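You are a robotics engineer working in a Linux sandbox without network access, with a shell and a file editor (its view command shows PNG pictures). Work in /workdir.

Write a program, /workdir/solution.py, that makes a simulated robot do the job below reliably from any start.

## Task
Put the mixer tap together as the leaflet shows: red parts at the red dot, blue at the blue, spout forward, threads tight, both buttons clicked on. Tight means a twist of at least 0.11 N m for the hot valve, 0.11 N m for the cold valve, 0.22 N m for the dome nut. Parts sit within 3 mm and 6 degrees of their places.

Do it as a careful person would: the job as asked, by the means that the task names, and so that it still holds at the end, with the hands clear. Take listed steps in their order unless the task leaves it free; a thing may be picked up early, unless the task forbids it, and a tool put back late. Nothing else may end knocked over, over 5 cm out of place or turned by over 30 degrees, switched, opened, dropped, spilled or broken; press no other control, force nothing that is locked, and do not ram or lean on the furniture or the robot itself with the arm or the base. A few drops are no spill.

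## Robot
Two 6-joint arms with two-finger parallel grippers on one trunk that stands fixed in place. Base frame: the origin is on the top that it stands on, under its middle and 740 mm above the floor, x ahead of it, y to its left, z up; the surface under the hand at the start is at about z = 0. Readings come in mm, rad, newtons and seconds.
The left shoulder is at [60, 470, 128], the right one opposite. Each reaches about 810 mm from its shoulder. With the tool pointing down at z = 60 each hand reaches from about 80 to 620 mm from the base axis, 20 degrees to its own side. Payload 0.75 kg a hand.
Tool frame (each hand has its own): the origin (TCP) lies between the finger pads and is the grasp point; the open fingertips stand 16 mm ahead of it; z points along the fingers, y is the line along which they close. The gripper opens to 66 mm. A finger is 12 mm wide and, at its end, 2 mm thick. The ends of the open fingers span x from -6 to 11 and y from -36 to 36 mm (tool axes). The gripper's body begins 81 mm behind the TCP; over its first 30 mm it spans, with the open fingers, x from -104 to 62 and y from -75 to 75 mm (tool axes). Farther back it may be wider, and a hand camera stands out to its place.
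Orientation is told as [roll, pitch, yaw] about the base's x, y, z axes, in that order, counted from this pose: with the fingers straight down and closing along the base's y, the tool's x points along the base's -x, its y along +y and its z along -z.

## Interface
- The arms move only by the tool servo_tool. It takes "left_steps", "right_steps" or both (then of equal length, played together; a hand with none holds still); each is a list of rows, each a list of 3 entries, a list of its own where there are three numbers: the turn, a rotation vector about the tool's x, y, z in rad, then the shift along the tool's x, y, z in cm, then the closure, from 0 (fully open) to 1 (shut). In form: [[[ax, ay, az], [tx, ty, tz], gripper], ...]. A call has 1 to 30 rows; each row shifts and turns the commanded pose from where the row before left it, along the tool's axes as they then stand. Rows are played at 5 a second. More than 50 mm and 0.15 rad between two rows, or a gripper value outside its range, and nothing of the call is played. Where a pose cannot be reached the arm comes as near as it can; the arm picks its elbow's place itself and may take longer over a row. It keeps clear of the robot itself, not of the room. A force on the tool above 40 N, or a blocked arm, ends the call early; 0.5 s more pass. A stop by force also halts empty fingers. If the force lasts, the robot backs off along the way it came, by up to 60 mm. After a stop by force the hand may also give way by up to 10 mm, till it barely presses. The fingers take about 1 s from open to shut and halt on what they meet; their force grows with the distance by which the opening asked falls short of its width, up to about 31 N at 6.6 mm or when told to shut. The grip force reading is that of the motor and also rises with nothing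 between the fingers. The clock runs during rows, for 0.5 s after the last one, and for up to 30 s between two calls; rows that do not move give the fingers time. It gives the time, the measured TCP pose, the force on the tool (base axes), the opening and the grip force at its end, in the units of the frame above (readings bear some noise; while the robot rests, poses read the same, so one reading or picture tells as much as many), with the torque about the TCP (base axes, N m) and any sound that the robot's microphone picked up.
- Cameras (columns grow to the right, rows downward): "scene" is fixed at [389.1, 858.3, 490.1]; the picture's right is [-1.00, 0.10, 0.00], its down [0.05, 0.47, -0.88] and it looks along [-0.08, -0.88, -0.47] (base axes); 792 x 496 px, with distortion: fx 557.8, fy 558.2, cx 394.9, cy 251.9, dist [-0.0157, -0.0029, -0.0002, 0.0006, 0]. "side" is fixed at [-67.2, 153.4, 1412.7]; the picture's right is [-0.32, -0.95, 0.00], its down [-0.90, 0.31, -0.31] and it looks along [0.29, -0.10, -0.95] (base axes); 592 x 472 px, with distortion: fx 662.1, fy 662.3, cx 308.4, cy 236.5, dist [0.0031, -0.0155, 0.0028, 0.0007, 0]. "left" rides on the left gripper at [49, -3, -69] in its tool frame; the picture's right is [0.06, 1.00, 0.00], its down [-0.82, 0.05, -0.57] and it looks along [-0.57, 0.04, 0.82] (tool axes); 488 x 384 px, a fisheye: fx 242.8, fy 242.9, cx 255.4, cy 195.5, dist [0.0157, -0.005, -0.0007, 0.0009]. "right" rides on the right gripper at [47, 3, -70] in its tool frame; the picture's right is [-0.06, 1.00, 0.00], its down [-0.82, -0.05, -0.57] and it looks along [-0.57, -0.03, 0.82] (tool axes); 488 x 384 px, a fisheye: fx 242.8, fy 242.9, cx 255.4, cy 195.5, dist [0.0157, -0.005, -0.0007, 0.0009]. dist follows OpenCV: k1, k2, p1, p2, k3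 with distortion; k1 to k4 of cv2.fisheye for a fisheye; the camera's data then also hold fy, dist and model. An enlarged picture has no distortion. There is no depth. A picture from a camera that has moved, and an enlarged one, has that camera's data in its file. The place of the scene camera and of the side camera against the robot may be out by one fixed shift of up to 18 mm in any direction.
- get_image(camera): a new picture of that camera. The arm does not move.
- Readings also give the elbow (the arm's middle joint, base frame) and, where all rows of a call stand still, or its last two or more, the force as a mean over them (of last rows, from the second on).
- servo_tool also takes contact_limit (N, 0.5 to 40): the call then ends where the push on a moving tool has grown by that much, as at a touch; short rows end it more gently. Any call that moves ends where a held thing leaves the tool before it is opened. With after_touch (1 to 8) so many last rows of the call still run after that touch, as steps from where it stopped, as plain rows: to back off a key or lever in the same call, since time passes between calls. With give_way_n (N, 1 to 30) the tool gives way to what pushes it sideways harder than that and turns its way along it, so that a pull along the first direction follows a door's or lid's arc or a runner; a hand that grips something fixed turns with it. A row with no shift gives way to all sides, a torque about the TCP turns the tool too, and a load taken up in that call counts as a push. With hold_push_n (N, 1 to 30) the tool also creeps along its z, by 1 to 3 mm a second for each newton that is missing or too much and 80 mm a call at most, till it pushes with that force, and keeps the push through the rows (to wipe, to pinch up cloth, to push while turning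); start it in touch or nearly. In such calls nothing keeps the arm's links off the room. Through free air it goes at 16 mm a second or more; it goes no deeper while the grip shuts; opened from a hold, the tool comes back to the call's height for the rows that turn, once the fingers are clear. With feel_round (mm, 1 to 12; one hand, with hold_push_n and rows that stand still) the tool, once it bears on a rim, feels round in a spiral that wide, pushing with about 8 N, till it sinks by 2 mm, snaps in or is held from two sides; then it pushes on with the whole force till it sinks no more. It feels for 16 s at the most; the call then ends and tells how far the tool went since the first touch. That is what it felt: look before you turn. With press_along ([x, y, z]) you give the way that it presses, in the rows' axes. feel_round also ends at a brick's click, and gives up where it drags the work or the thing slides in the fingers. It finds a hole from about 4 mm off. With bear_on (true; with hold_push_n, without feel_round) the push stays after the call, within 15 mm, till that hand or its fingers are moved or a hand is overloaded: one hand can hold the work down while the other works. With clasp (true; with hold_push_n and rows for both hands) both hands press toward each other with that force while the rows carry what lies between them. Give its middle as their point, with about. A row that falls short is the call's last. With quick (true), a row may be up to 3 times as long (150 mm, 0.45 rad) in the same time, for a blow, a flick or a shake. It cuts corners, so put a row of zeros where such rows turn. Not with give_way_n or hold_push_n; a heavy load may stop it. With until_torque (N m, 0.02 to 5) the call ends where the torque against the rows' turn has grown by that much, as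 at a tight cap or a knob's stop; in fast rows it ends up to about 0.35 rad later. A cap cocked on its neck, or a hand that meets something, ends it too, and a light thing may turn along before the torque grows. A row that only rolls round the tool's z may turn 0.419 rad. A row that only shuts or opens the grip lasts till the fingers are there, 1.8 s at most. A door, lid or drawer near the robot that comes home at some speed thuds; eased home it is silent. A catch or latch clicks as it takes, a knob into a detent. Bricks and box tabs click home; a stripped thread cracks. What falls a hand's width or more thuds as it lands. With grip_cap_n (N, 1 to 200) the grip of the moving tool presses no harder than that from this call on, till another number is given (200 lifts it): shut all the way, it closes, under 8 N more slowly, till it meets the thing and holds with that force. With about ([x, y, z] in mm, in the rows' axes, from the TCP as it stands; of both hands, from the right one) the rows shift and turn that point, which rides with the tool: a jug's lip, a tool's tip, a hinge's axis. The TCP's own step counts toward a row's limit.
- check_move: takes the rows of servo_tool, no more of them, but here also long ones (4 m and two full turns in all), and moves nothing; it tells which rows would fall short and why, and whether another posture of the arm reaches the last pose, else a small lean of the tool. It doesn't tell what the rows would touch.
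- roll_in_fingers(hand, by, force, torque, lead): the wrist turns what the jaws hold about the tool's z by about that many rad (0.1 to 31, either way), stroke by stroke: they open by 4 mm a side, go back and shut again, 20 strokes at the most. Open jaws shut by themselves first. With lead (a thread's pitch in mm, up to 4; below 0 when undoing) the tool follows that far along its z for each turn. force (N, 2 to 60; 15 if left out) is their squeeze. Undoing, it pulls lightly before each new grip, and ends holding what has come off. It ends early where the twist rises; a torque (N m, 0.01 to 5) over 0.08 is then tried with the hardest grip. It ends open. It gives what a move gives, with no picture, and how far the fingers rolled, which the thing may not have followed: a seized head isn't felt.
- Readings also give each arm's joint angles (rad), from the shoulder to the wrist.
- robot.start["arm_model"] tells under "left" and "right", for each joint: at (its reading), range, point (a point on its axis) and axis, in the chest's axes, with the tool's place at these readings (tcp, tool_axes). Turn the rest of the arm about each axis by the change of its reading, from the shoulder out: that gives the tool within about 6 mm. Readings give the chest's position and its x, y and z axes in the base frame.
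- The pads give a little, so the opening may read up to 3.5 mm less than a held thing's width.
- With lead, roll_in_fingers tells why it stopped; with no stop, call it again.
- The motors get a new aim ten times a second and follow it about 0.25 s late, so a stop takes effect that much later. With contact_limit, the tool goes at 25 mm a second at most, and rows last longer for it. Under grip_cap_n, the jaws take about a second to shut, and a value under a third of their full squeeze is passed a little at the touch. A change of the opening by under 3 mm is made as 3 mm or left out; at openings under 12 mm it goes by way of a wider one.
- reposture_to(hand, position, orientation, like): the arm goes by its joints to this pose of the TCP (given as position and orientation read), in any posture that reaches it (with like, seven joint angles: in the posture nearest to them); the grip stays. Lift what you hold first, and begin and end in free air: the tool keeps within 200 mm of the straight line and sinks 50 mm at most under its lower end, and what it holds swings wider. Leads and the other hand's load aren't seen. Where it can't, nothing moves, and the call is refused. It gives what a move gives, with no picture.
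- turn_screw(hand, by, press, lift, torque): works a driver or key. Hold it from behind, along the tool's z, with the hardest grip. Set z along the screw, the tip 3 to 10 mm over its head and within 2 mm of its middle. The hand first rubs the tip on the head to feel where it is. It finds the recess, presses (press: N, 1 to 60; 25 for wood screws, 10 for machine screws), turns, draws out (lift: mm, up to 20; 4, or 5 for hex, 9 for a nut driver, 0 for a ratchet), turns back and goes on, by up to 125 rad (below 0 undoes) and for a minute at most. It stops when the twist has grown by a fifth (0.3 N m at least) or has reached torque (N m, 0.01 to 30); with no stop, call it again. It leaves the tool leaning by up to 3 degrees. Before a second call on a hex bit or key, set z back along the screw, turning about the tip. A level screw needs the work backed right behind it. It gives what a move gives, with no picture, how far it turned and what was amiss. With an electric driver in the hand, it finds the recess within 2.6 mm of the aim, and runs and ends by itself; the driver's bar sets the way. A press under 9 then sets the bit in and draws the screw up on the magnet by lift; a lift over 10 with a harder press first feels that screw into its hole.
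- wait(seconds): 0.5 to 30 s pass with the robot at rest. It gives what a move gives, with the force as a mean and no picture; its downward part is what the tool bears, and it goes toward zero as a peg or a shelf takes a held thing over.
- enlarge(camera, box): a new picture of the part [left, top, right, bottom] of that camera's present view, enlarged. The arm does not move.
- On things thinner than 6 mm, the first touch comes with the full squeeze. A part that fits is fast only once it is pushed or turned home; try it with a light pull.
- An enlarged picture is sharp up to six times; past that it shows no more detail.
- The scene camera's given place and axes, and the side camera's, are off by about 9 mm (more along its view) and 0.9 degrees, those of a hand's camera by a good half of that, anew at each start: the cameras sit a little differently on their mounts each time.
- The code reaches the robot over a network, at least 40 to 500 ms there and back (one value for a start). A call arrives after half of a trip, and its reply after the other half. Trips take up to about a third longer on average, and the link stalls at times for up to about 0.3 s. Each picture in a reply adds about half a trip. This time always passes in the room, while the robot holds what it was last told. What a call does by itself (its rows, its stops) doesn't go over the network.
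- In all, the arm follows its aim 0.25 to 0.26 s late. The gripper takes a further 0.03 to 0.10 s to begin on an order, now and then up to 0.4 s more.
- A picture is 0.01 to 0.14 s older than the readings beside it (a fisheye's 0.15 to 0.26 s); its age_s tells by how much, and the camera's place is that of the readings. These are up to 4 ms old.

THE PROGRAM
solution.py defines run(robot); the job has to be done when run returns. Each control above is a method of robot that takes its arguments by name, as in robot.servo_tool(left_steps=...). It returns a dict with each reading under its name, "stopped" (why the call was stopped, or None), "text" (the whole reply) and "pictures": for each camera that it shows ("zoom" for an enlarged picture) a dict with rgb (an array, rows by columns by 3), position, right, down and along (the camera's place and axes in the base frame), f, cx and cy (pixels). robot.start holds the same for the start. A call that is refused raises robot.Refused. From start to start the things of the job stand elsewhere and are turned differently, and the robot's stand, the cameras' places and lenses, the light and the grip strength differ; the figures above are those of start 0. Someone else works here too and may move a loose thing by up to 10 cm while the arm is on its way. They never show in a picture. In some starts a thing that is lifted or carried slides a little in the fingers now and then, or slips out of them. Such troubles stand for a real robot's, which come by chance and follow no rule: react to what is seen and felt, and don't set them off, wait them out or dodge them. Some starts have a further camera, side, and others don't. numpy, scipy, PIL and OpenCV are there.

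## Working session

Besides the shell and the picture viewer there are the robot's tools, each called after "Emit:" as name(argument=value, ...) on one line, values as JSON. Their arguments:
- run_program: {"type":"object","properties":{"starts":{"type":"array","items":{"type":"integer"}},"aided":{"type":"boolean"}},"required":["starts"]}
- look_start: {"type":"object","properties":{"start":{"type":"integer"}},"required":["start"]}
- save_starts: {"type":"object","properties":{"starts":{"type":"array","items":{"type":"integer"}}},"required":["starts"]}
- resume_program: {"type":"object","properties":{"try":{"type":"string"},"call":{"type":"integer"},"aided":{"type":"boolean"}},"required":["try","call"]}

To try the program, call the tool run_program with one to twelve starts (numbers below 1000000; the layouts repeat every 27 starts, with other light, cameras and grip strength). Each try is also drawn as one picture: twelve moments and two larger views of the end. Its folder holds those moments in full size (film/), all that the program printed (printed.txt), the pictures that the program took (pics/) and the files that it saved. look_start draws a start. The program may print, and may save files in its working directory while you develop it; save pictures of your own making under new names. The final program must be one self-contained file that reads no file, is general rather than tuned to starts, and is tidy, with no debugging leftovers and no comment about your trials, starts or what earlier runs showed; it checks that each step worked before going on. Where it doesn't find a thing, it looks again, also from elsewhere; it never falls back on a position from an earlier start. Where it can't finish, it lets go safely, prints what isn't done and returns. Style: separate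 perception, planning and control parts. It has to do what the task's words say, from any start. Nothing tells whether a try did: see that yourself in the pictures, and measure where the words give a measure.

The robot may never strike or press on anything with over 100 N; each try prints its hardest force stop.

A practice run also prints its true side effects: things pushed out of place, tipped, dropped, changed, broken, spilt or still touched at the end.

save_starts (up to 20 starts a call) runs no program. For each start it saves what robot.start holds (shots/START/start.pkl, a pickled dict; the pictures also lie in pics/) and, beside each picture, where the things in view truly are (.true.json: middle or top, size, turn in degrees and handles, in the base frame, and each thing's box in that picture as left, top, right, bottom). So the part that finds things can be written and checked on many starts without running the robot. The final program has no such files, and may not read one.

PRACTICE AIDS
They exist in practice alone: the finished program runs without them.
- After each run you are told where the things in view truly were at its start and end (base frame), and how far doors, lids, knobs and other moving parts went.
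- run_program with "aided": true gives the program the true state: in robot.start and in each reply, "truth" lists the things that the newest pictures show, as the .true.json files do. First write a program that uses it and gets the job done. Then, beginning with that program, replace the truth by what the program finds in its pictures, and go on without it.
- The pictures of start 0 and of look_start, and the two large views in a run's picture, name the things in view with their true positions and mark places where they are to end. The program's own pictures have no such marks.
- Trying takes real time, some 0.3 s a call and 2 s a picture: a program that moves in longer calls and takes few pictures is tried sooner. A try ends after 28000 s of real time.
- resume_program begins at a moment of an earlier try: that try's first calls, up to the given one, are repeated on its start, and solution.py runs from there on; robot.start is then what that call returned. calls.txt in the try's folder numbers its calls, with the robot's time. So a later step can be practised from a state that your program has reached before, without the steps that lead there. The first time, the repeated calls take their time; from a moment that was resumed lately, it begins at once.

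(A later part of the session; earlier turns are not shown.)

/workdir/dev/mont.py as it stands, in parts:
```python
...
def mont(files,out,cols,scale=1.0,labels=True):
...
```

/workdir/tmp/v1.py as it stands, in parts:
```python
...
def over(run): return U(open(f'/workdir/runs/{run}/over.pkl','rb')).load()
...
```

```bash
cd /workdir && cat dev/exp.py dev/replay.py dev/tab.py dev/mont.py tmp/v1.py tmp/v2.py; ls runs; ls runs/024_start0 runs/024_start0/pics | head -60
```

```text
"""development scaffolding on top of the sources"""
from core import *
from rec import Rec
from replay import fit_fingers
def jmove(arm,goal,rest=1):
    q=arm.model.joints_for(goal)
    if arm.model.ease(q)<0: return False
    n=int(max((np.abs(q-arm.joints)/[.07,.07,.08,.12,.12,.14]).max(),2))+1
    s=arm.follow([arm.joints+(q-arm.joints)*(k/n) for k in range(1,n+1)],rest=rest)
    if s: print('STOP',s)
    return True
def view(X,dist,yaw,pitch=0,off=20,roll=0):
    R=about_z(yaw)@about_y(pitch)@rot([roll,0,0])@TOOL_DOWN; a=np.radians(off)
    d=np.array([49,0,-69.])+dist*np.array([-np.sin(a),0,np.cos(a)])
    return frame(R,np.array(X,float)-R@d)
def park(a): jmove(a,frame(TOOL_DOWN,[260,a.side*430,280]))
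def truth(robot,name,side=0):
    return [t for t in robot.start['truth'] if t['name']==name and t['centre'][1]*side>=0][0]
NAMES={'valve':VALVE,'check valve':CHECK_VALVE,'glide ring':RING,'swivel spout':SPOUT,'dome nut':NUT,'valve shroud':SHROUD,'cross handle':HANDLE,'button':BUTTON}
def refit(p,shape,poses,prior,reach=45,sig=(8,4,2,1.5),screens=()):
    return max([fit_shape([p],shape,Q,prior,sig,screens) for X in poses for Q in ([X]+swings(p,shape,X,reach,2,screens) if reach else [X])],key=lambda f:f.support*f.score)
def D6(a,b): return (difference(a,b)*[1,1,1,57.3,57.3,57.3]).round(1)
class X:
    def __init__(s,robot):
        s.robot=robot; s.arms={h:Arm(robot,h) for h in('left','right')}; s.scene=Scene([a.model for a in s.arms.values()]); s.P={p.name:p for p in s.scene.parts}
    def calib(s):
        robot=s.robot; t=truth(robot,'tap body'); B=frame(about_z(np.radians(t['yaw'])),[*t['centre'][:2],0]); cal=s.scene.calibration; cal.new_place(B)
        for a in s.arms.values(): park(a)
        for a in s.arms.values():
            az=heading(B[:3,3]-a.model.shoulder)
            for k,(yaw,pitch,roll,dist,off) in enumerate([(0,-0.3,0,330,20),(1.2,0,0.3,270,30),(2.4,0.3,0,250,20),(0,0.1,0,260,40),(-2.4,0.3,0,250,20)]):
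                for back in (0,30,60,90,120,150):
                    if jmove(a,moved(view(B[:3,3]+[0,0,60],dist,az+yaw,pitch,off,roll),-back*level(az))): break
                else: continue
                robot.tag=('cal',a.hand); p=a.look(); robot.tag=None
                f=refit(p,BODY,[cal.body],firmness(30,10),35,(4,2,1))
                if f.score>0.45: cal.add(a.model,p.pose,f,a.joints)
                if k<2: cal.add(a.model,p.pose,fit_fingers(p,a.opening,a.pose))
                res=cal.solve()
            park(a)
        print(res); s.scene.body=cal.body; off=cal.body[:3,3]-B[:3,3]
        for side in(1,-1):
            t=truth(robot,'drying board',side); s.scene.boards[side]=frame(about_z(np.radians(t['yaw']+90)),np.array([*t['centre'][:2],0])+off)
        for p in s.scene.parts:
            side=-1 if p.name.split()[0] in('cold','spout','upper') else 1
            n=p.name if p.kind in(VALVE,BUTTON) else [k for k,v in NAMES.items() if v is p.kind][0]
            t=truth(robot,n,side); y=np.radians(t['yaw']); c=np.array(t['centre'])+off; p.side=side; p.t=t
            R=about_z(y+np.pi/2*(p.kind is SPOUT)) if t['tilt']<45 else along(level(y),x=EZ)[:3,:3]
            p.pose=frame(R,c-R@p.kind.centre)
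    def arm(s,p): return s.arms['left' if p.side>0 else 'right']
    def travel(s,a,goal,load=None,without=()):
        path=plan_path(a.model,a.joints,a.model.joints_for(goal),s.scene.obstacles(*without),loaded_hand(max(a.opening,66*(1-a.closure)),load))
        r=a.follow(timed(path,0.8 if load else 1))
        if r: print('STOP',r)
    def see(s,a,p,poses=None,reach=45,prior=None):
        c=apply(p.pose,p.kind.centre); pic=a.look(c,p.kind.size+12)
        f=refit(pic,p.kind.shape,poses or [p.pose],firmness(6,8) if prior is None else prior,reach); print('see',p.name,round(f.score,2),D6(p.pose,f.pose)); p.pose=f.pose
        s.shots.append(draw(pic,[(p.kind.shape,p.pose)])); return f
    def survey(s,p):
        a=s.arm(p); c=apply(p.pose,p.kind.centre); s.travel(a,view(c,200+p.kind.size,heading(c-a.model.shoulder),-0.2,25))
        s.see(a,p,[frame(about_z(k*np.pi/2),c)@frame(p.pose,p.pose[:3,3]-c) for k in range(4 if p.kind in(VALVE,SPOUT) else 1)])
    def pick(s,a,p,g,cap=200):
        a.closure=1-g.opening/66; s.travel(a,backed(p.pose@g.pose,45))
        old=p.pose; s.see(a,p,reach=20)
        if not p.kind.folds: p.pose=along(p.pose[:3,2],p.pose[:3,3],old[:3,0])
        T=p.pose@g.pose; a.move(backed(T,18)); a.trim(EZ*18,T[:3,3],0.8,3); a.move(T,8,learn=False); print('at grasp',D6(a.pose,T))
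        a.grip(0); print('closed',a.opening,a.reply[a.hand+'_grip_force'],D6(a.pose,T)); s.held=inverse(a.pose)@p.pose
        a.move(moved(a.pose,EZ*35),10)
    def inhand(s,a,p,pic=None):
        G=a.pose@s.held; pic=pic or a.look(apply(G,p.kind.centre if p.kind is not SPOUT else EZ*19),min(p.kind.size,40)+8)
        f=refit(pic,p.kind.shape,[G],firmness((3,1,3),(2,8,4),a.pose),25); new=inverse(a.pose)@f.pose; print('held',round(f.score,2),D6(s.held,new),a.opening); s.held=new
        s.shots.append(draw(pic,[(p.kind.shape,f.pose)])); return f
    def seetap(s,a,p,load=True):
        scr=[Shape().include(p.kind.shape,a.pose@s.held,0)] if load else []
        pics=[a.look(),a.look(s.scene.seat(p)[:3,3]+EZ*p.entry*0.7,55)]; tap=s.scene.tap(p)
        f=fit_shape(pics[:1],tap,s.scene.body,firmness(3,0.7),(4,2,1),scr); f=fit_shape(pics,tap,f.pose,firmness(3,0.7),(3,1.5,1),scr,s.scene.body)
        print('tap',round(f.score,2),D6(s.scene.body,f.pose),'sd',np.sqrt(np.diag(np.linalg.inv(f.information+firmness(3,0.7))))[:3]); s.scene.body=f.pose
        pics[1].screen=pics[1].screen.include(scr[0],weight=0) if scr else pics[1].screen
        s.shots.append(draw(pics[1],[(tap,f.pose)]))
    def rel(s,a,p):
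        L=inverse(s.scene.seat(p))@a.pose@s.held; r=a.reply
        return f"foot {L[:3,3].round(1)} tilt {angle_between(L[:3,2],EZ)*57:.1f} F {r[a.hand+'_force']} T {r[a.hand+'_ft_torque']} w {a.opening} {r.get('sound','')}"
    def hover(s,a,p,folds=0,width=40):
        o=plan_put(a.model,s.scene.obstacles(p),s.held,width,[moved(q,EZ*min(p.entry-8,10)) for q in symmetric(p.kind,s.scene.seat(p),folds)],p.entry+3); s.spin=inverse(s.scene.seat(p))@o[1]; s.spin[:3,3]=0
        goal=lambda z:s.scene.seat(p)@shift(z=z)@s.spin@inverse(s.held); s.goal=goal
        s.travel(a,goal(p.entry+22),(p,s.held),(p,)); f=s.inhand(a,p); assert f.score>0.4; s.seetap(a,p)
        a.move(goal(p.entry+4),8); print(s.rel(a,p)); s.seetap(a,p); a.trim(s.held[:3,3],s.scene.seat(p)[:3,3]); print('trimmed',s.rel(a,p))
    def lower(s,a,p,z):
        here=(inverse(s.scene.seat(p))@a.pose@s.held)[2,3]
        a.follow(a.straight(s.goal(z),4),learn=False); print('lower',z,s.rel(a,p)); assert a.reply[a.hand+'_force'][2]<22
    def release(s,a,p,width,back=45):
        a.relax(); p.pose=a.pose@s.held; a.grip(min(width+12,66)); a.move(backed(a.pose,back),10)
    def tr(s,a,name):
        return [(t['centre'],t['yaw'],t['tilt']) for t in s.robot.get_image(camera='scene')['truth'] if t['name']==name]
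    def dump(s,name='state.pkl'):
        d=dict(s.__dict__); d.pop('robot'); d.pop('goal',0); d['shots']=[]
        for a in s.arms.values(): a.robot=None
        s.scene.clouds=None; ks=[p.kind for p in s.scene.parts]
        for p in s.scene.parts: p.kind=None
        pickle.dump(d,open(name,'wb'))
        s.scene.clouds={sh:sh.cloud() for sh in (BODY,*BOARDS.values())}
        for p,k in zip(s.scene.parts,ks): p.kind=k
        for a in s.arms.values(): a.robot=s.robot
        print('dumped',name,'at call',s.robot.n)
    shots=[]
def load(robot,path):
    s=X.__new__(X); s.__dict__.update(pickle.load(open(path,'rb'))); s.robot=robot
    s.scene.clouds={sh:sh.cloud() for sh in (BODY,*BOARDS.values())}
    for p,q in zip(s.scene.parts,parts_in_order()): p.kind=q.kind; p.seat=q.seat; p.entry=q.entry
    for a in s.arms.values(): a.robot=robot
    return s
def extra(r): return (r['stopped'] or '')[:90]+''.join(l for l in r['text'].split('\n') if not l.startswith(('left','right','chest','time','stopped')))
def roll(a,by,**kw):
    e5=np.eye(6)[5]*a.model.signs[5]; n=int(abs(by)/0.4)+1; a.aim=a.aim+e5*by; a.command=a.command@turn(EZ*by)
    a.read(a.robot.servo_tool(**{a.hand+'_steps':[[[0,0,by/n],[0,0,0],a.closure]]*n},**kw)); lag=(a.aim-a.joints)@e5
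    if a.reply['stopped']: a.take_up()
    return f"{a.joints@e5:.2f} L{lag*1e3:.0f} T{-np.dot(a.reply[a.hand+'_ft_torque'],a.pose[:3,2]):.2f} z{a.pose[2,3]:.1f} w{a.opening} "+extra(a.reply)
def screw(s,a,p,torque,strokes=7):
    e5=np.eye(6)[5]*a.model.signs[5]; turned=0; W=GRIPS[p.kind][0]
    def best(): 
        Ts=[p.pose@g.pose for g in top_grasps(p.kind,0) if g.cost==0]
        return min(Ts,key=lambda T:abs(a.model.joints_for(T)@e5+2.45))
    for k in range(strokes):
        roll(a,(a.model.joints_for(best())-a.joints)@e5); s.see(a,p,[p.pose@turn(EZ*k*0.35) for k in range(3 if p.kind is VALVE else 1)],20,firmness(3,(1,1,10)))
        T=best(); a.move(T,8); a.trim(np.zeros(3),T[:3,3]); a.grip(0); print('grip',D6(a.pose,T),a.opening); s.held=inverse(a.pose)@p.pose; a.push(-EZ*2)
        step=0.3 if turned<8 else 0.1; q0=a.joints@e5
        while 2.9-a.aim@e5>step:
            n=min(30,int((2.9-a.aim@e5)/step)); a.aim=a.aim+e5*step*n; a.command=a.command@turn(EZ*step*n)
            a.read(s.robot.servo_tool(**{a.hand+'_steps':[[[0,0,step],[0,0,0],a.closure]]*n},until_torque=torque/2))
            print('  ',round(a.joints@e5,2),round(a.pose[2,3],1),a.reply[a.hand+'_ft_torque'],extra(a.reply))
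            if a.reply['stopped']: a.take_up(); break
        done=bool(a.reply['stopped']); turned+=a.joints@e5-q0
        if done:
            for i in range(14):
                print(roll(a,0.03),end=' | ')
                if (a.aim-a.joints)@e5>torque/9+0.008: break
            print()
        p.pose=a.pose@s.held; a.relax(); a.grip(min(W+13,66)); print('turned',round(turned,1),s.tr(a,p.t['name']),s.tr(a,'tap body'))
        if done: break
    a.move(backed(a.pose,55))
def leaned(kind):
    if kind is SPOUT: return [Grasp(33,az,l,4,40,0.5) for az in np.radians([90,270]) for l in np.radians([-25,25])]
    if kind is RING: return [Grasp(2.3,az,l,3,40,0.5) for az in np.radians(np.arange(0,360,30)) for l in np.radians([-20,20])]
    return []
def install(s,p,forces=(),depths=None):
    print('=====',p.name); a=s.arm(p); s.survey(p); ob=s.scene.obstacles(p); best=[]
    for c,g in plan_pick(a.model,ob,p.pose,side_grasps(VALVE,p.pose) if p.kind is VALVE else top_grasps(p.kind)+leaned(p.kind)):
        o=plan_put(a.model,ob,inverse(g.pose),g.width,[moved(q,EZ*min(10,p.entry-8)) for q in symmetric(p.kind,s.scene.seat(p),0 if p.kind is VALVE else None)],p.entry+3)
        if o: best.append((c+o[0],g))
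    g=min(best,key=lambda b:b[0])[1]; s.pick(a,p,g); s.hover(a,p,0 if p.kind is VALVE else None,g.width); s.dump(p.name+'_hover.pkl')
    for z in depths or (p.entry-7,p.entry/2,0): s.lower(a,p,z)
    for F in forces:
        for i in range(2): a.push(-EZ*F,s.held[:3,3]); print('push',F,s.rel(a,p),extra(a.reply))
    s.inhand(a,p); print(s.rel(a,p)); p.pose=a.pose@s.held
    if p.kind is NUT: a.relax(); a.grip(54); screw(s,a,p,0.45)
    else: s.release(a,p,g.width,60)
    if p.kind is VALVE:
        p.pose=frame(about_z(heading(p.pose[:3,0])),s.scene.seat(p)[:3,3]+EZ*7)
        g=plan_pick(a.model,ob,p.pose,top_grasps(VALVE,0),55)[0][1]
        a.closure=1-40/66; s.travel(a,backed(p.pose@g.pose,55)); s.see(a,p,reach=20,prior=firmness(4,(1,1,10))); a.move(backed(p.pose@g.pose,8)); screw(s,a,p,0.3)
    s.seetap(a,p,False); p.mounted=True
    print('TRUE',s.tr(a,p.t['name']),s.tr(a,'tap body')); s.dump(p.name+'_done.pkl')
    mont(s.shots[-8:],p.name.replace(' ','_')+'.png',4,0.7); s.shots.clear()
from core import *
def fit_fingers(p,op,tool):
    S=fingers_shape(op); p.screen=None
    fs=[fit_shape([p],S,tool@shift(*(dz*unit([-49,0,69])+dy*EY)),firmness(8,1),(10,6,3,1.5,1),anchor=tool) for dz in(-8,8) for dy in(-3,3)]
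    return max(fs,key=lambda f:f.score)
def replay(run,body=None):
    d=loadlog(run); M={h:ArmModel(d['start'],h) for h in('left','right')}; cal=Calibration(list(M.values()))
    t=[t for t in d['start']['truth'] if t['name']=='tap body'][0]; cal.new_place(frame(about_z(np.radians(t['yaw'])),[*t['centre'][:2],0]))
    def posed(e,last):
        h=e['kw']['camera']; m=M[h]; q=m.backward(read_pose(last,h),np.array(last[h+'_joint angles'])[JOINTS])
        p=Picture(next(iter(e['r']['pictures'].values()))); p.pose=m.camera(q)@inverse(m.forward(q)@m.told_mount)@p.told
        p.screen=Shape().include(fingers_screen(last[h+'_width']),m.tool(q),0); p.hand=h; p.q=q; p.op=last[h+'_width']; p.tag=e['tag']; p.n=e['n']
        return p
    out=[]
    for phase in(0,1):
        for e in d['log']:
            if 'left_position' in e['r']: last=e['r']; continue
            if e['call'] not in('get_image','enlarge') or e['kw']['camera'] not in M: continue
            p=posed(e,last); m=M[p.hand]
            if phase: out.append(p)
            elif e['tag'] and e['tag'][0]=='cal':
                g=fit_fingers(p,p.op,m.tool(p.q)); cal.add(m,p.pose,g); cal.solve(); p=posed(e,last)
                f=max([fit_shape([p],BODY,P,firmness(30,10),(4,2,1)) for P in swings(p,BODY,cal.body,35)],key=lambda f:f.score)
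                cal.add(m,p.pose,f,p.q); res=cal.solve()
    print(res,cal.places,t['centre']); 
    for m in M.values(): print(m.errors[:6]*1e3,m.errors[6:12],m.errors[12:]*57)
    return d,M,cal,out
import json,glob,collections
T=collections.defaultdict(list)
for s in range(27):
    seen={}
    for f in glob.glob(f'shots/{s}/pics/*.true.json'):
        for t in json.load(open(f))['things']:
            seen[(t['name'],tuple(t['centre']))]=t
    for k,t in sorted(seen.items()):
        T[t['name']].append((s,t))
for n,l in T.items():
    print('==',n,l[0][1]['size'])
    print(' | '.join(f"{s}:{[int(c) for c in t['centre']]} y{t['yaw']:.0f} t{t['tilt']}" + (' '+str({k:v for k,v in t.items() if k not in ('name','centre','size','yaw','tilt','foot_top_z','box')}) if len(t)>7 else '') for s,t in l).replace(', ',','))
import sys,cv2,numpy as np
def mont(files,out,cols,scale=1.0,labels=True):
    ims=[]
    for f in files:
        im=cv2.imread(f) if isinstance(f,str) else f
        if im is None: continue
        im=cv2.resize(im,None,fx=scale,fy=scale,interpolation=cv2.INTER_AREA if scale<1 else cv2.INTER_CUBIC)
        if labels and isinstance(f,str): cv2.putText(im,f[-28:],(3,12),0,0.4,(0,255,255),1)
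        ims.append(im)
    h=max(i.shape[0] for i in ims); w=max(i.shape[1] for i in ims)
    rows=(len(ims)+cols-1)//cols
    M=np.zeros((rows*h,cols*w,3),np.uint8)
    for k,im in enumerate(ims):
        r,c=divmod(k,cols); M[r*h:r*h+im.shape[0],c*w:c*w+im.shape[1]]=im
    cv2.imwrite(out,M)
if __name__=='__main__':
    mont(sys.argv[4:],sys.argv[1],int(sys.argv[2]),float(sys.argv[3]))
import sys; sys.path.insert(0,'/workdir/dev')
from core import *
import core
class U(pickle.Unpickler):
    def find_class(s,m,n): return getattr(core,n) if m in('core','__main__','solution') else super().find_class(m,n)
def over(run): return U(open(f'/workdir/runs/{run}/over.pkl','rb')).load()
if __name__=='__main__':
    ims=[p.rgb[:,:,::-1] for r in sys.argv[1:] for h,p,z in over(r)['data']]
    mont(ims,'/workdir/tmp/a.png',3,1.2)
from v1 import *
import time
def setup(d,loud=True):
    sc=Scene([ArmModel(d['start'],h) for h in('left','right')]); sc.body=d['body']
    for side,h in((1,'left'),(-1,'right')):
        f=find_board([p for hh,p,z in d['data'] if hh==h],side); sc.furniture[BOARDS[side]]=frame(about_z(heading(f.pose[:3,0])),f.pose[:3,3]*[1,1,0])
    pics=[p for hh,p,z in d['data']]; f=find_leaflet(pics); sc.furniture[LEAFLET]=f.pose
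    if loud: print('leaflet',round(f.score,2),f.pose[:3,3],heading(f.pose[:3,0])*57,[(k,round(fit_shape(pics,leaflet_shape(k),f.pose,firmness((15, 25, 1), (0.2, 0.2, 3)),(6,3,1.5)).score,2)) for k in(110,125,140,155,170,185)])
    return sc
if __name__=='__main__':
  ims=[]
  for r in sys.argv[1:]:
    d=over(r); sc=setup(d)
    for h,p,z in d['data']:
        im=draw(p,[(LEAFLET,sc.furniture[LEAFLET])]); t0=time.time()
        F=Foreground(p,[sc.furniture[b] for b in BOARDS.values()],sc.placed(*BOARDS.values()))
        for v,x in F.spots():
            u=p.pixels(x).astype(int); cv2.circle(im,tuple(u),14,(0,255,0),1); cv2.putText(im,f'{v:.2f}',tuple(u+[12,-8]),0,0.4,(0,0,255),1)
        ims.append(im)
    print(time.time()-t0)
  mont(ims,'/workdir/tmp/a.png',3,1.2)
003_start0
004_start0
005_start0
005_start1
006_start20
007_start4
007_start5
007_start6
008_start10
009_start25
010_start20
011_start20
012_start20
013_start20
014_start20
014_start6
015_start2
016_start2
017_start2
018_start2
019_start2
020_start2
021_start2
022_start2
023_start2
024_start0
024_start15
024_start5
runs/024_start0:
calls.txt
film
film.png
over.pkl
pics
printed.txt
solution.py

runs/024_start0/pics:
000_left.json
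000_left.png
000_right.json
000_right.png
000_scene.json
000_scene.png
000_side.json
000_side.png
001_left.json
001_left.png
005_left.json
005_left.png
008_left.json
008_left.png
010_left.json
010_left.png
013_left.json
013_left.png
016_left.json
016_left.png
021_right.json
021_right.png
024_right.json
024_right.png
027_right.json
027_right.png
030_right.json
030_right.png
033_right.json
033_right.png
037_left.json
037_left.png
038_zoom.json
038_zoom.png
041_left.json
041_left.png
042_zoom.json
042_zoom.png
043_zoom.json
043_zoom.png
044_zoom.json
044_zoom.png
046_left.json
046_left.png
047_zoom.json
047_zoom.png
048_zoom.json
048_zoom.png
049_zoom.json
049_zoom.png
```

View /workdir/start0/pics/000_side.png

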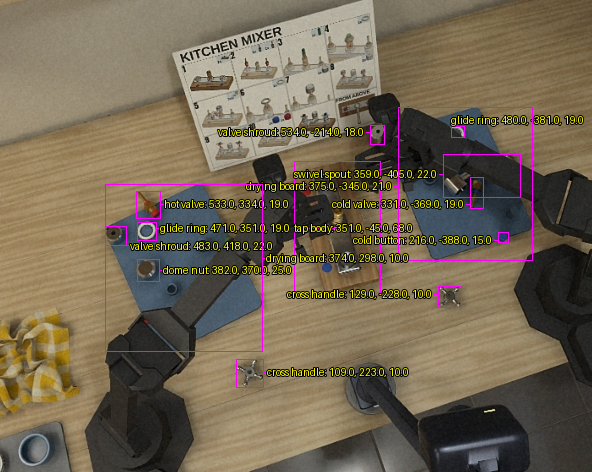

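View /workdir/start0/pics/000_scene.png

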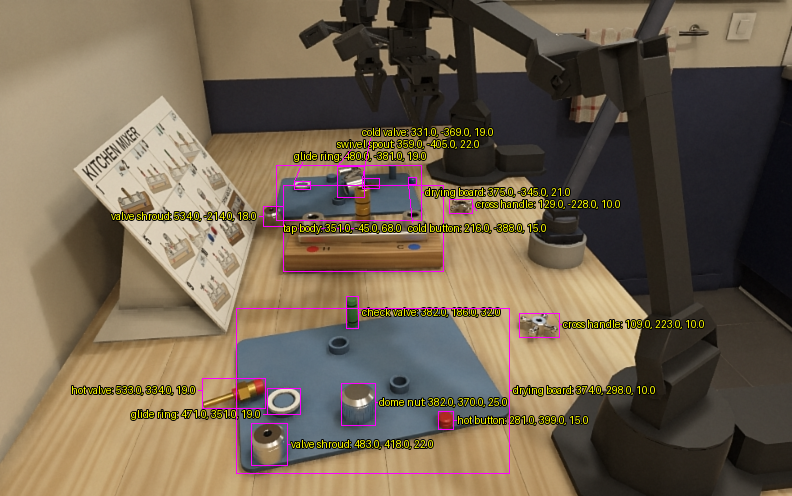

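```bash
cd /workdir && python dev/tab.py | grep -v "^$" | awk '/== (swivel|check|button|hot button|cold button|glide|tap)/{p=1;print;next} /==/{p=0} p' | cut -c1-1500
```

```text
== check valve [16.0, 16.0, 47.0]
0:[382,186,32] y-9 t0 | 1:[534,153,24] y-153 t0 | 2:[378,262,32] y-59 t0 | 3:[478,193,32] y118 t0 | 4:[365,439,8] y-4 t90 | 5:[319,196,32] y-29 t0 | 6:[378,286,32] y-100 t0 | 7:[349,350,32] y112 t0 | 8:[404,502,32] y-58 t0 | 9:[446,259,32] y162 t0 | 10:[348,164,32] y-89 t0 | 11:[385,301,32] y122 t0 | 12:[315,140,8] y-9 t90 | 13:[399,141,8] y178 t90 | 14:[368,250,32] y-118 t0 | 15:[448,151,24] y-157 t0 | 16:[324,370,32] y-62 t0 | 17:[568,215,8] y-68 t90 | 18:[388,446,32] y-133 t0 | 19:[368,469,32] y23 t0 | 20:[474,407,32] y-16 t0 | 21:[274,415,32] y-177 t0 | 22:[549,294,24] y100 t0 | 23:[399,290,32] y-11 t0 | 24:[463,400,32] y-165 t0 | 25:[322,309,32] y-163 t0 | 26:[317,382,32] y-77 t0
== cold button [18.0, 18.0, 13.0]
0:[216,-388,15] y83 t0 | 1:[275,-290,15] y-163 t0 | 2:[168,-337,15] y-46 t0 | 3:[162,-304,7] y105 t0 | 4:[162,-372,7] y-179 t0 | 5:[217,-356,9] y-95 t90 | 6:[308,-289,15] y-39 t0 | 7:[300,-257,15] y-138 t0 | 8:[100,-178,7] y148 t0 | 9:[90,-233,7] y-136 t0 | 10:[234,-353,15] y-11 t0 | 11:[252,-332,15] y172 t0 | 12:[127,-312,7] y-59 t0 | 13:[234,-397,15] y-32 t0 | 14:[34,-324,7] y166 t0 | 15:[158,-233,7] y56 t0 | 16:[182,-281,15] y-101 t0 | 17:[233,-311,15] y-115 t0 | 18:[170,-257,7] y5 t0 | 19:[265,-289,15] y-166 t0 | 20:[257,-172,15] y24 t0 | 21:[73,-133,7] y-89 t0 | 22:[182,-244,7] y-78 t0 | 23:[129,-351,7] y-136 t0 | 24:[242,-320,15] y-111 t0 | 25:[178,-272,7] y74 t0 | 26:[287,-309,15] y179 t0
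== glide ring [40.0, 40.0, 5.0]
0:[471,351,19] y-81 t0 | 0:[480,-381,19] y-90 t0 | 1:[480,321,19] y-90 t0 | 1:[495,-376,19] y-88 t0 | 2:[427,-290,19] y-85 t0 | 2:[443,384,19] y-90 t0 | 3:[474,323,19] y-92 t0 | 3:[496,-370,19] y-89 t0 | 4:[480,321,19] y-90 t0 | 4:[490,-395,19] y-86 t0 | 5:[480,314,19] y-89 t0 | 5:[492,-396,19] y-90 t0 | 6:[488,425,19] y-91 t0 | 6:[500,-326,19] y-91 t0 | 7:[458,412,19] y-90 t0 | 7:[488,-295,19] y-91 t0 | 8:[466,424,19] y-93 t0 | 8:[480,-281,19] y-90 t0 | 9:[483,-363,19] y-90 t0 | 9:[483,332,19] y-91 t0 | 10:[486,-423,19] y-86 t0 | 10:[486,313,19] y-89 t0 | 11:[431,349,19] y-83 t0 | 11:[491,-385,19] y-86 t0 | 12:[480,321,19] y-90 t0 | 12:[483,-375,19] y-91 t0 | 13:[480,-381,19] y-90 t0 | 13:[480,321,19] y-90 t0 | 14:[437,-298,19] y-88 t0 | 14:[441,368,19] y-92 t0 | 15:[480,321,19] y-90 t0 | 15:[487,-338,19] y-84 t0 | 16:[410,-329,19] y-91 t0 | 16:[434,348,19] y-89 t0 | 17:[465,-442,19] y-98 t0 | 17:[480,321,19] y-90 t0 | 18:[481,415,19] y-90 t0 | 18:[486,-309,19] y-93 t0 | 19:[467,-240,19] y-74 t0 | 19:[489,398,19] y-93 t0 | 20:[488,353,19] y-93 t0 | 20:[493,-270,19] y-87 t0 | 21:[433,366,19] y-97 t0 | 21:[457,-316,19] y-85 t0 | 22:[457,369,19] y-83 t0 | 22:[480,-381,19] y-90 t0 | 23:[489,337,19] y-91 t0 | 23:[494,-403,19] y-92 t0 | 24:[462,336,19] y-93 t0 | 24:[487,-373,19] y-88 t0 | 25:[480,-381,19] y-90 t0 | 25:[480,321,19] y-90 t0 | 26:[431,316,19] y-83 t0 | 26:[480,-368,19] y-89 t0
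== hot button [18.0, 18.0, 13.0]
0:[281,399,15] y45 t0 | 1:[75,326,7] y82 t0 | 2:[256,434,15] y32 t0 | 3:[299,294,15] y5 t0 | 4:[98,268,7] y-157 t0 | 5:[220,342,15] y-17 t0 | 6:[203,452,7] y-69 t0 | 7:[259,306,15] y-170 t0 | 8:[221,461,15] y-50 t0 | 9:[232,279,15] y37 t0 | 10:[276,223,15] y89 t0 | 11:[228,384,15] y-108 t0 | 12:[144,218,7] y16 t0 | 13:[151,372,7] y150 t0 | 14:[250,345,15] y-92 t0 | 15:[206,341,10] y-166 t35 | 16:[253,356,15] y173 t0 | 17:[46,249,7] y-105 t0 | 18:[263,428,15] y22 t0 | 19:[307,344,15] y61 t0 | 20:[184,332,7] y137 t0 | 21:[177,354,15] y37 t0 | 22:[243,203,15] y-83 t0 | 23:[204,352,7] y-10 t0 | 24:[266,406,15] y71 t0 | 25:[282,151,9] y8 t90 | 26:[216,328,15] y146 t0
== swivel spout [40.0, 182.0, 86.0]
0:[359,-405,22] y-41 t86 | 1:[370,-469,33] y-168 t10 | 2:[290,-346,51] y-85 t0 | 3:[383,-504,16] y14 t90 | 4:[352,-448,51] y-86 t0 | 5:[368,-471,36] y58 t18 | 6:[339,-387,19] y-74 t90 | 7:[382,-358,38] y84 t14 | 8:[329,-319,38] y57 t14 | 9:[342,-407,51] y-90 t0 | 10:[348,-476,51] y-86 t0 | 11:[332,-478,33] y-172 t10 | 12:[341,-417,51] y-91 t0 | 13:[369,-440,36] y-4 t18 | 14:[298,-348,51] y-88 t0 | 15:[327,-459,33] y144 t11 | 16:[283,-391,36] y16 t18 | 17:[319,-465,51] y-98 t0 | 18:[343,-346,51] y-93 t0 | 19:[343,-320,51] y-74 t0 | 20:[355,-323,51] y-87 t0 | 21:[320,-371,51] y-85 t0 | 22:[339,-425,51] y-90 t0 | 23:[352,-443,51] y-92 t0 | 24:[348,-422,51] y-88 t0 | 25:[339,-425,51] y-90 t0 | 26:[337,-464,35] y103 t21
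== tap body [280.0, 120.0, 135.0]
0:[351,-45,68] y176 t0 | 1:[397,-119,68] y9 t0 | 2:[274,25,68] y-137 t0 | 3:[368,-19,68] y-45 t0 | 4:[371,7,68] y-175 t0 | 5:[316,-67,68] y0 t0 | 6:[361,76,68] y-88 t0 | 7:[430,64,68] y-95 t0 | 8:[397,85,68] y54 t0 | 9:[359,-39,68] y177 t0 | 10:[351,-3,68] y173 t0 | 11:[323,-25,68] y-149 t0 | 12:[424,-34,68] y-112 t0 | 13:[333,0,68] y28 t0 | 14:[254,26,68] y57 t0 | 15:[299,-29,68] y35 t0 | 16:[316,-2,68] y165 t0 | 17:[339,-8,68] y6 t0 | 18:[379,88,68] y-121 t0 | 19:[331,43,68] y-165 t0 | 20:[311,5,68] y179 t0 | 21:[338,56,68] y22 t0 | 22:[341,-45,68] y120 t0 | 23:[418,-43,68] y-102 t0 | 24:[358,-53,68] y11 t0 | 25:[422,-8,68] y-114 t0 | 26:[315,-72,68] y19 t0
```

```bash
cd /workdir/tmp && cat > v3.py <<'EOF'
from v1 import *
ims=[]
for r in sys.argv[1:]:
    d=over(r)
    for h,p,zs in d['data']:
        for t,z in zs:
            im=z.rgb[:,:,::-1].copy(); cv2.putText(im,t['name']+f" {t['tilt']}",(3,25),0,0.9,(0,255,255),2); ims.append(im)
mont(ims,'/workdir/tmp/a.png',8,0.45)
EOF
python v3.py 024_start0 024_start5 024_start15
```

```text
(no output)
```

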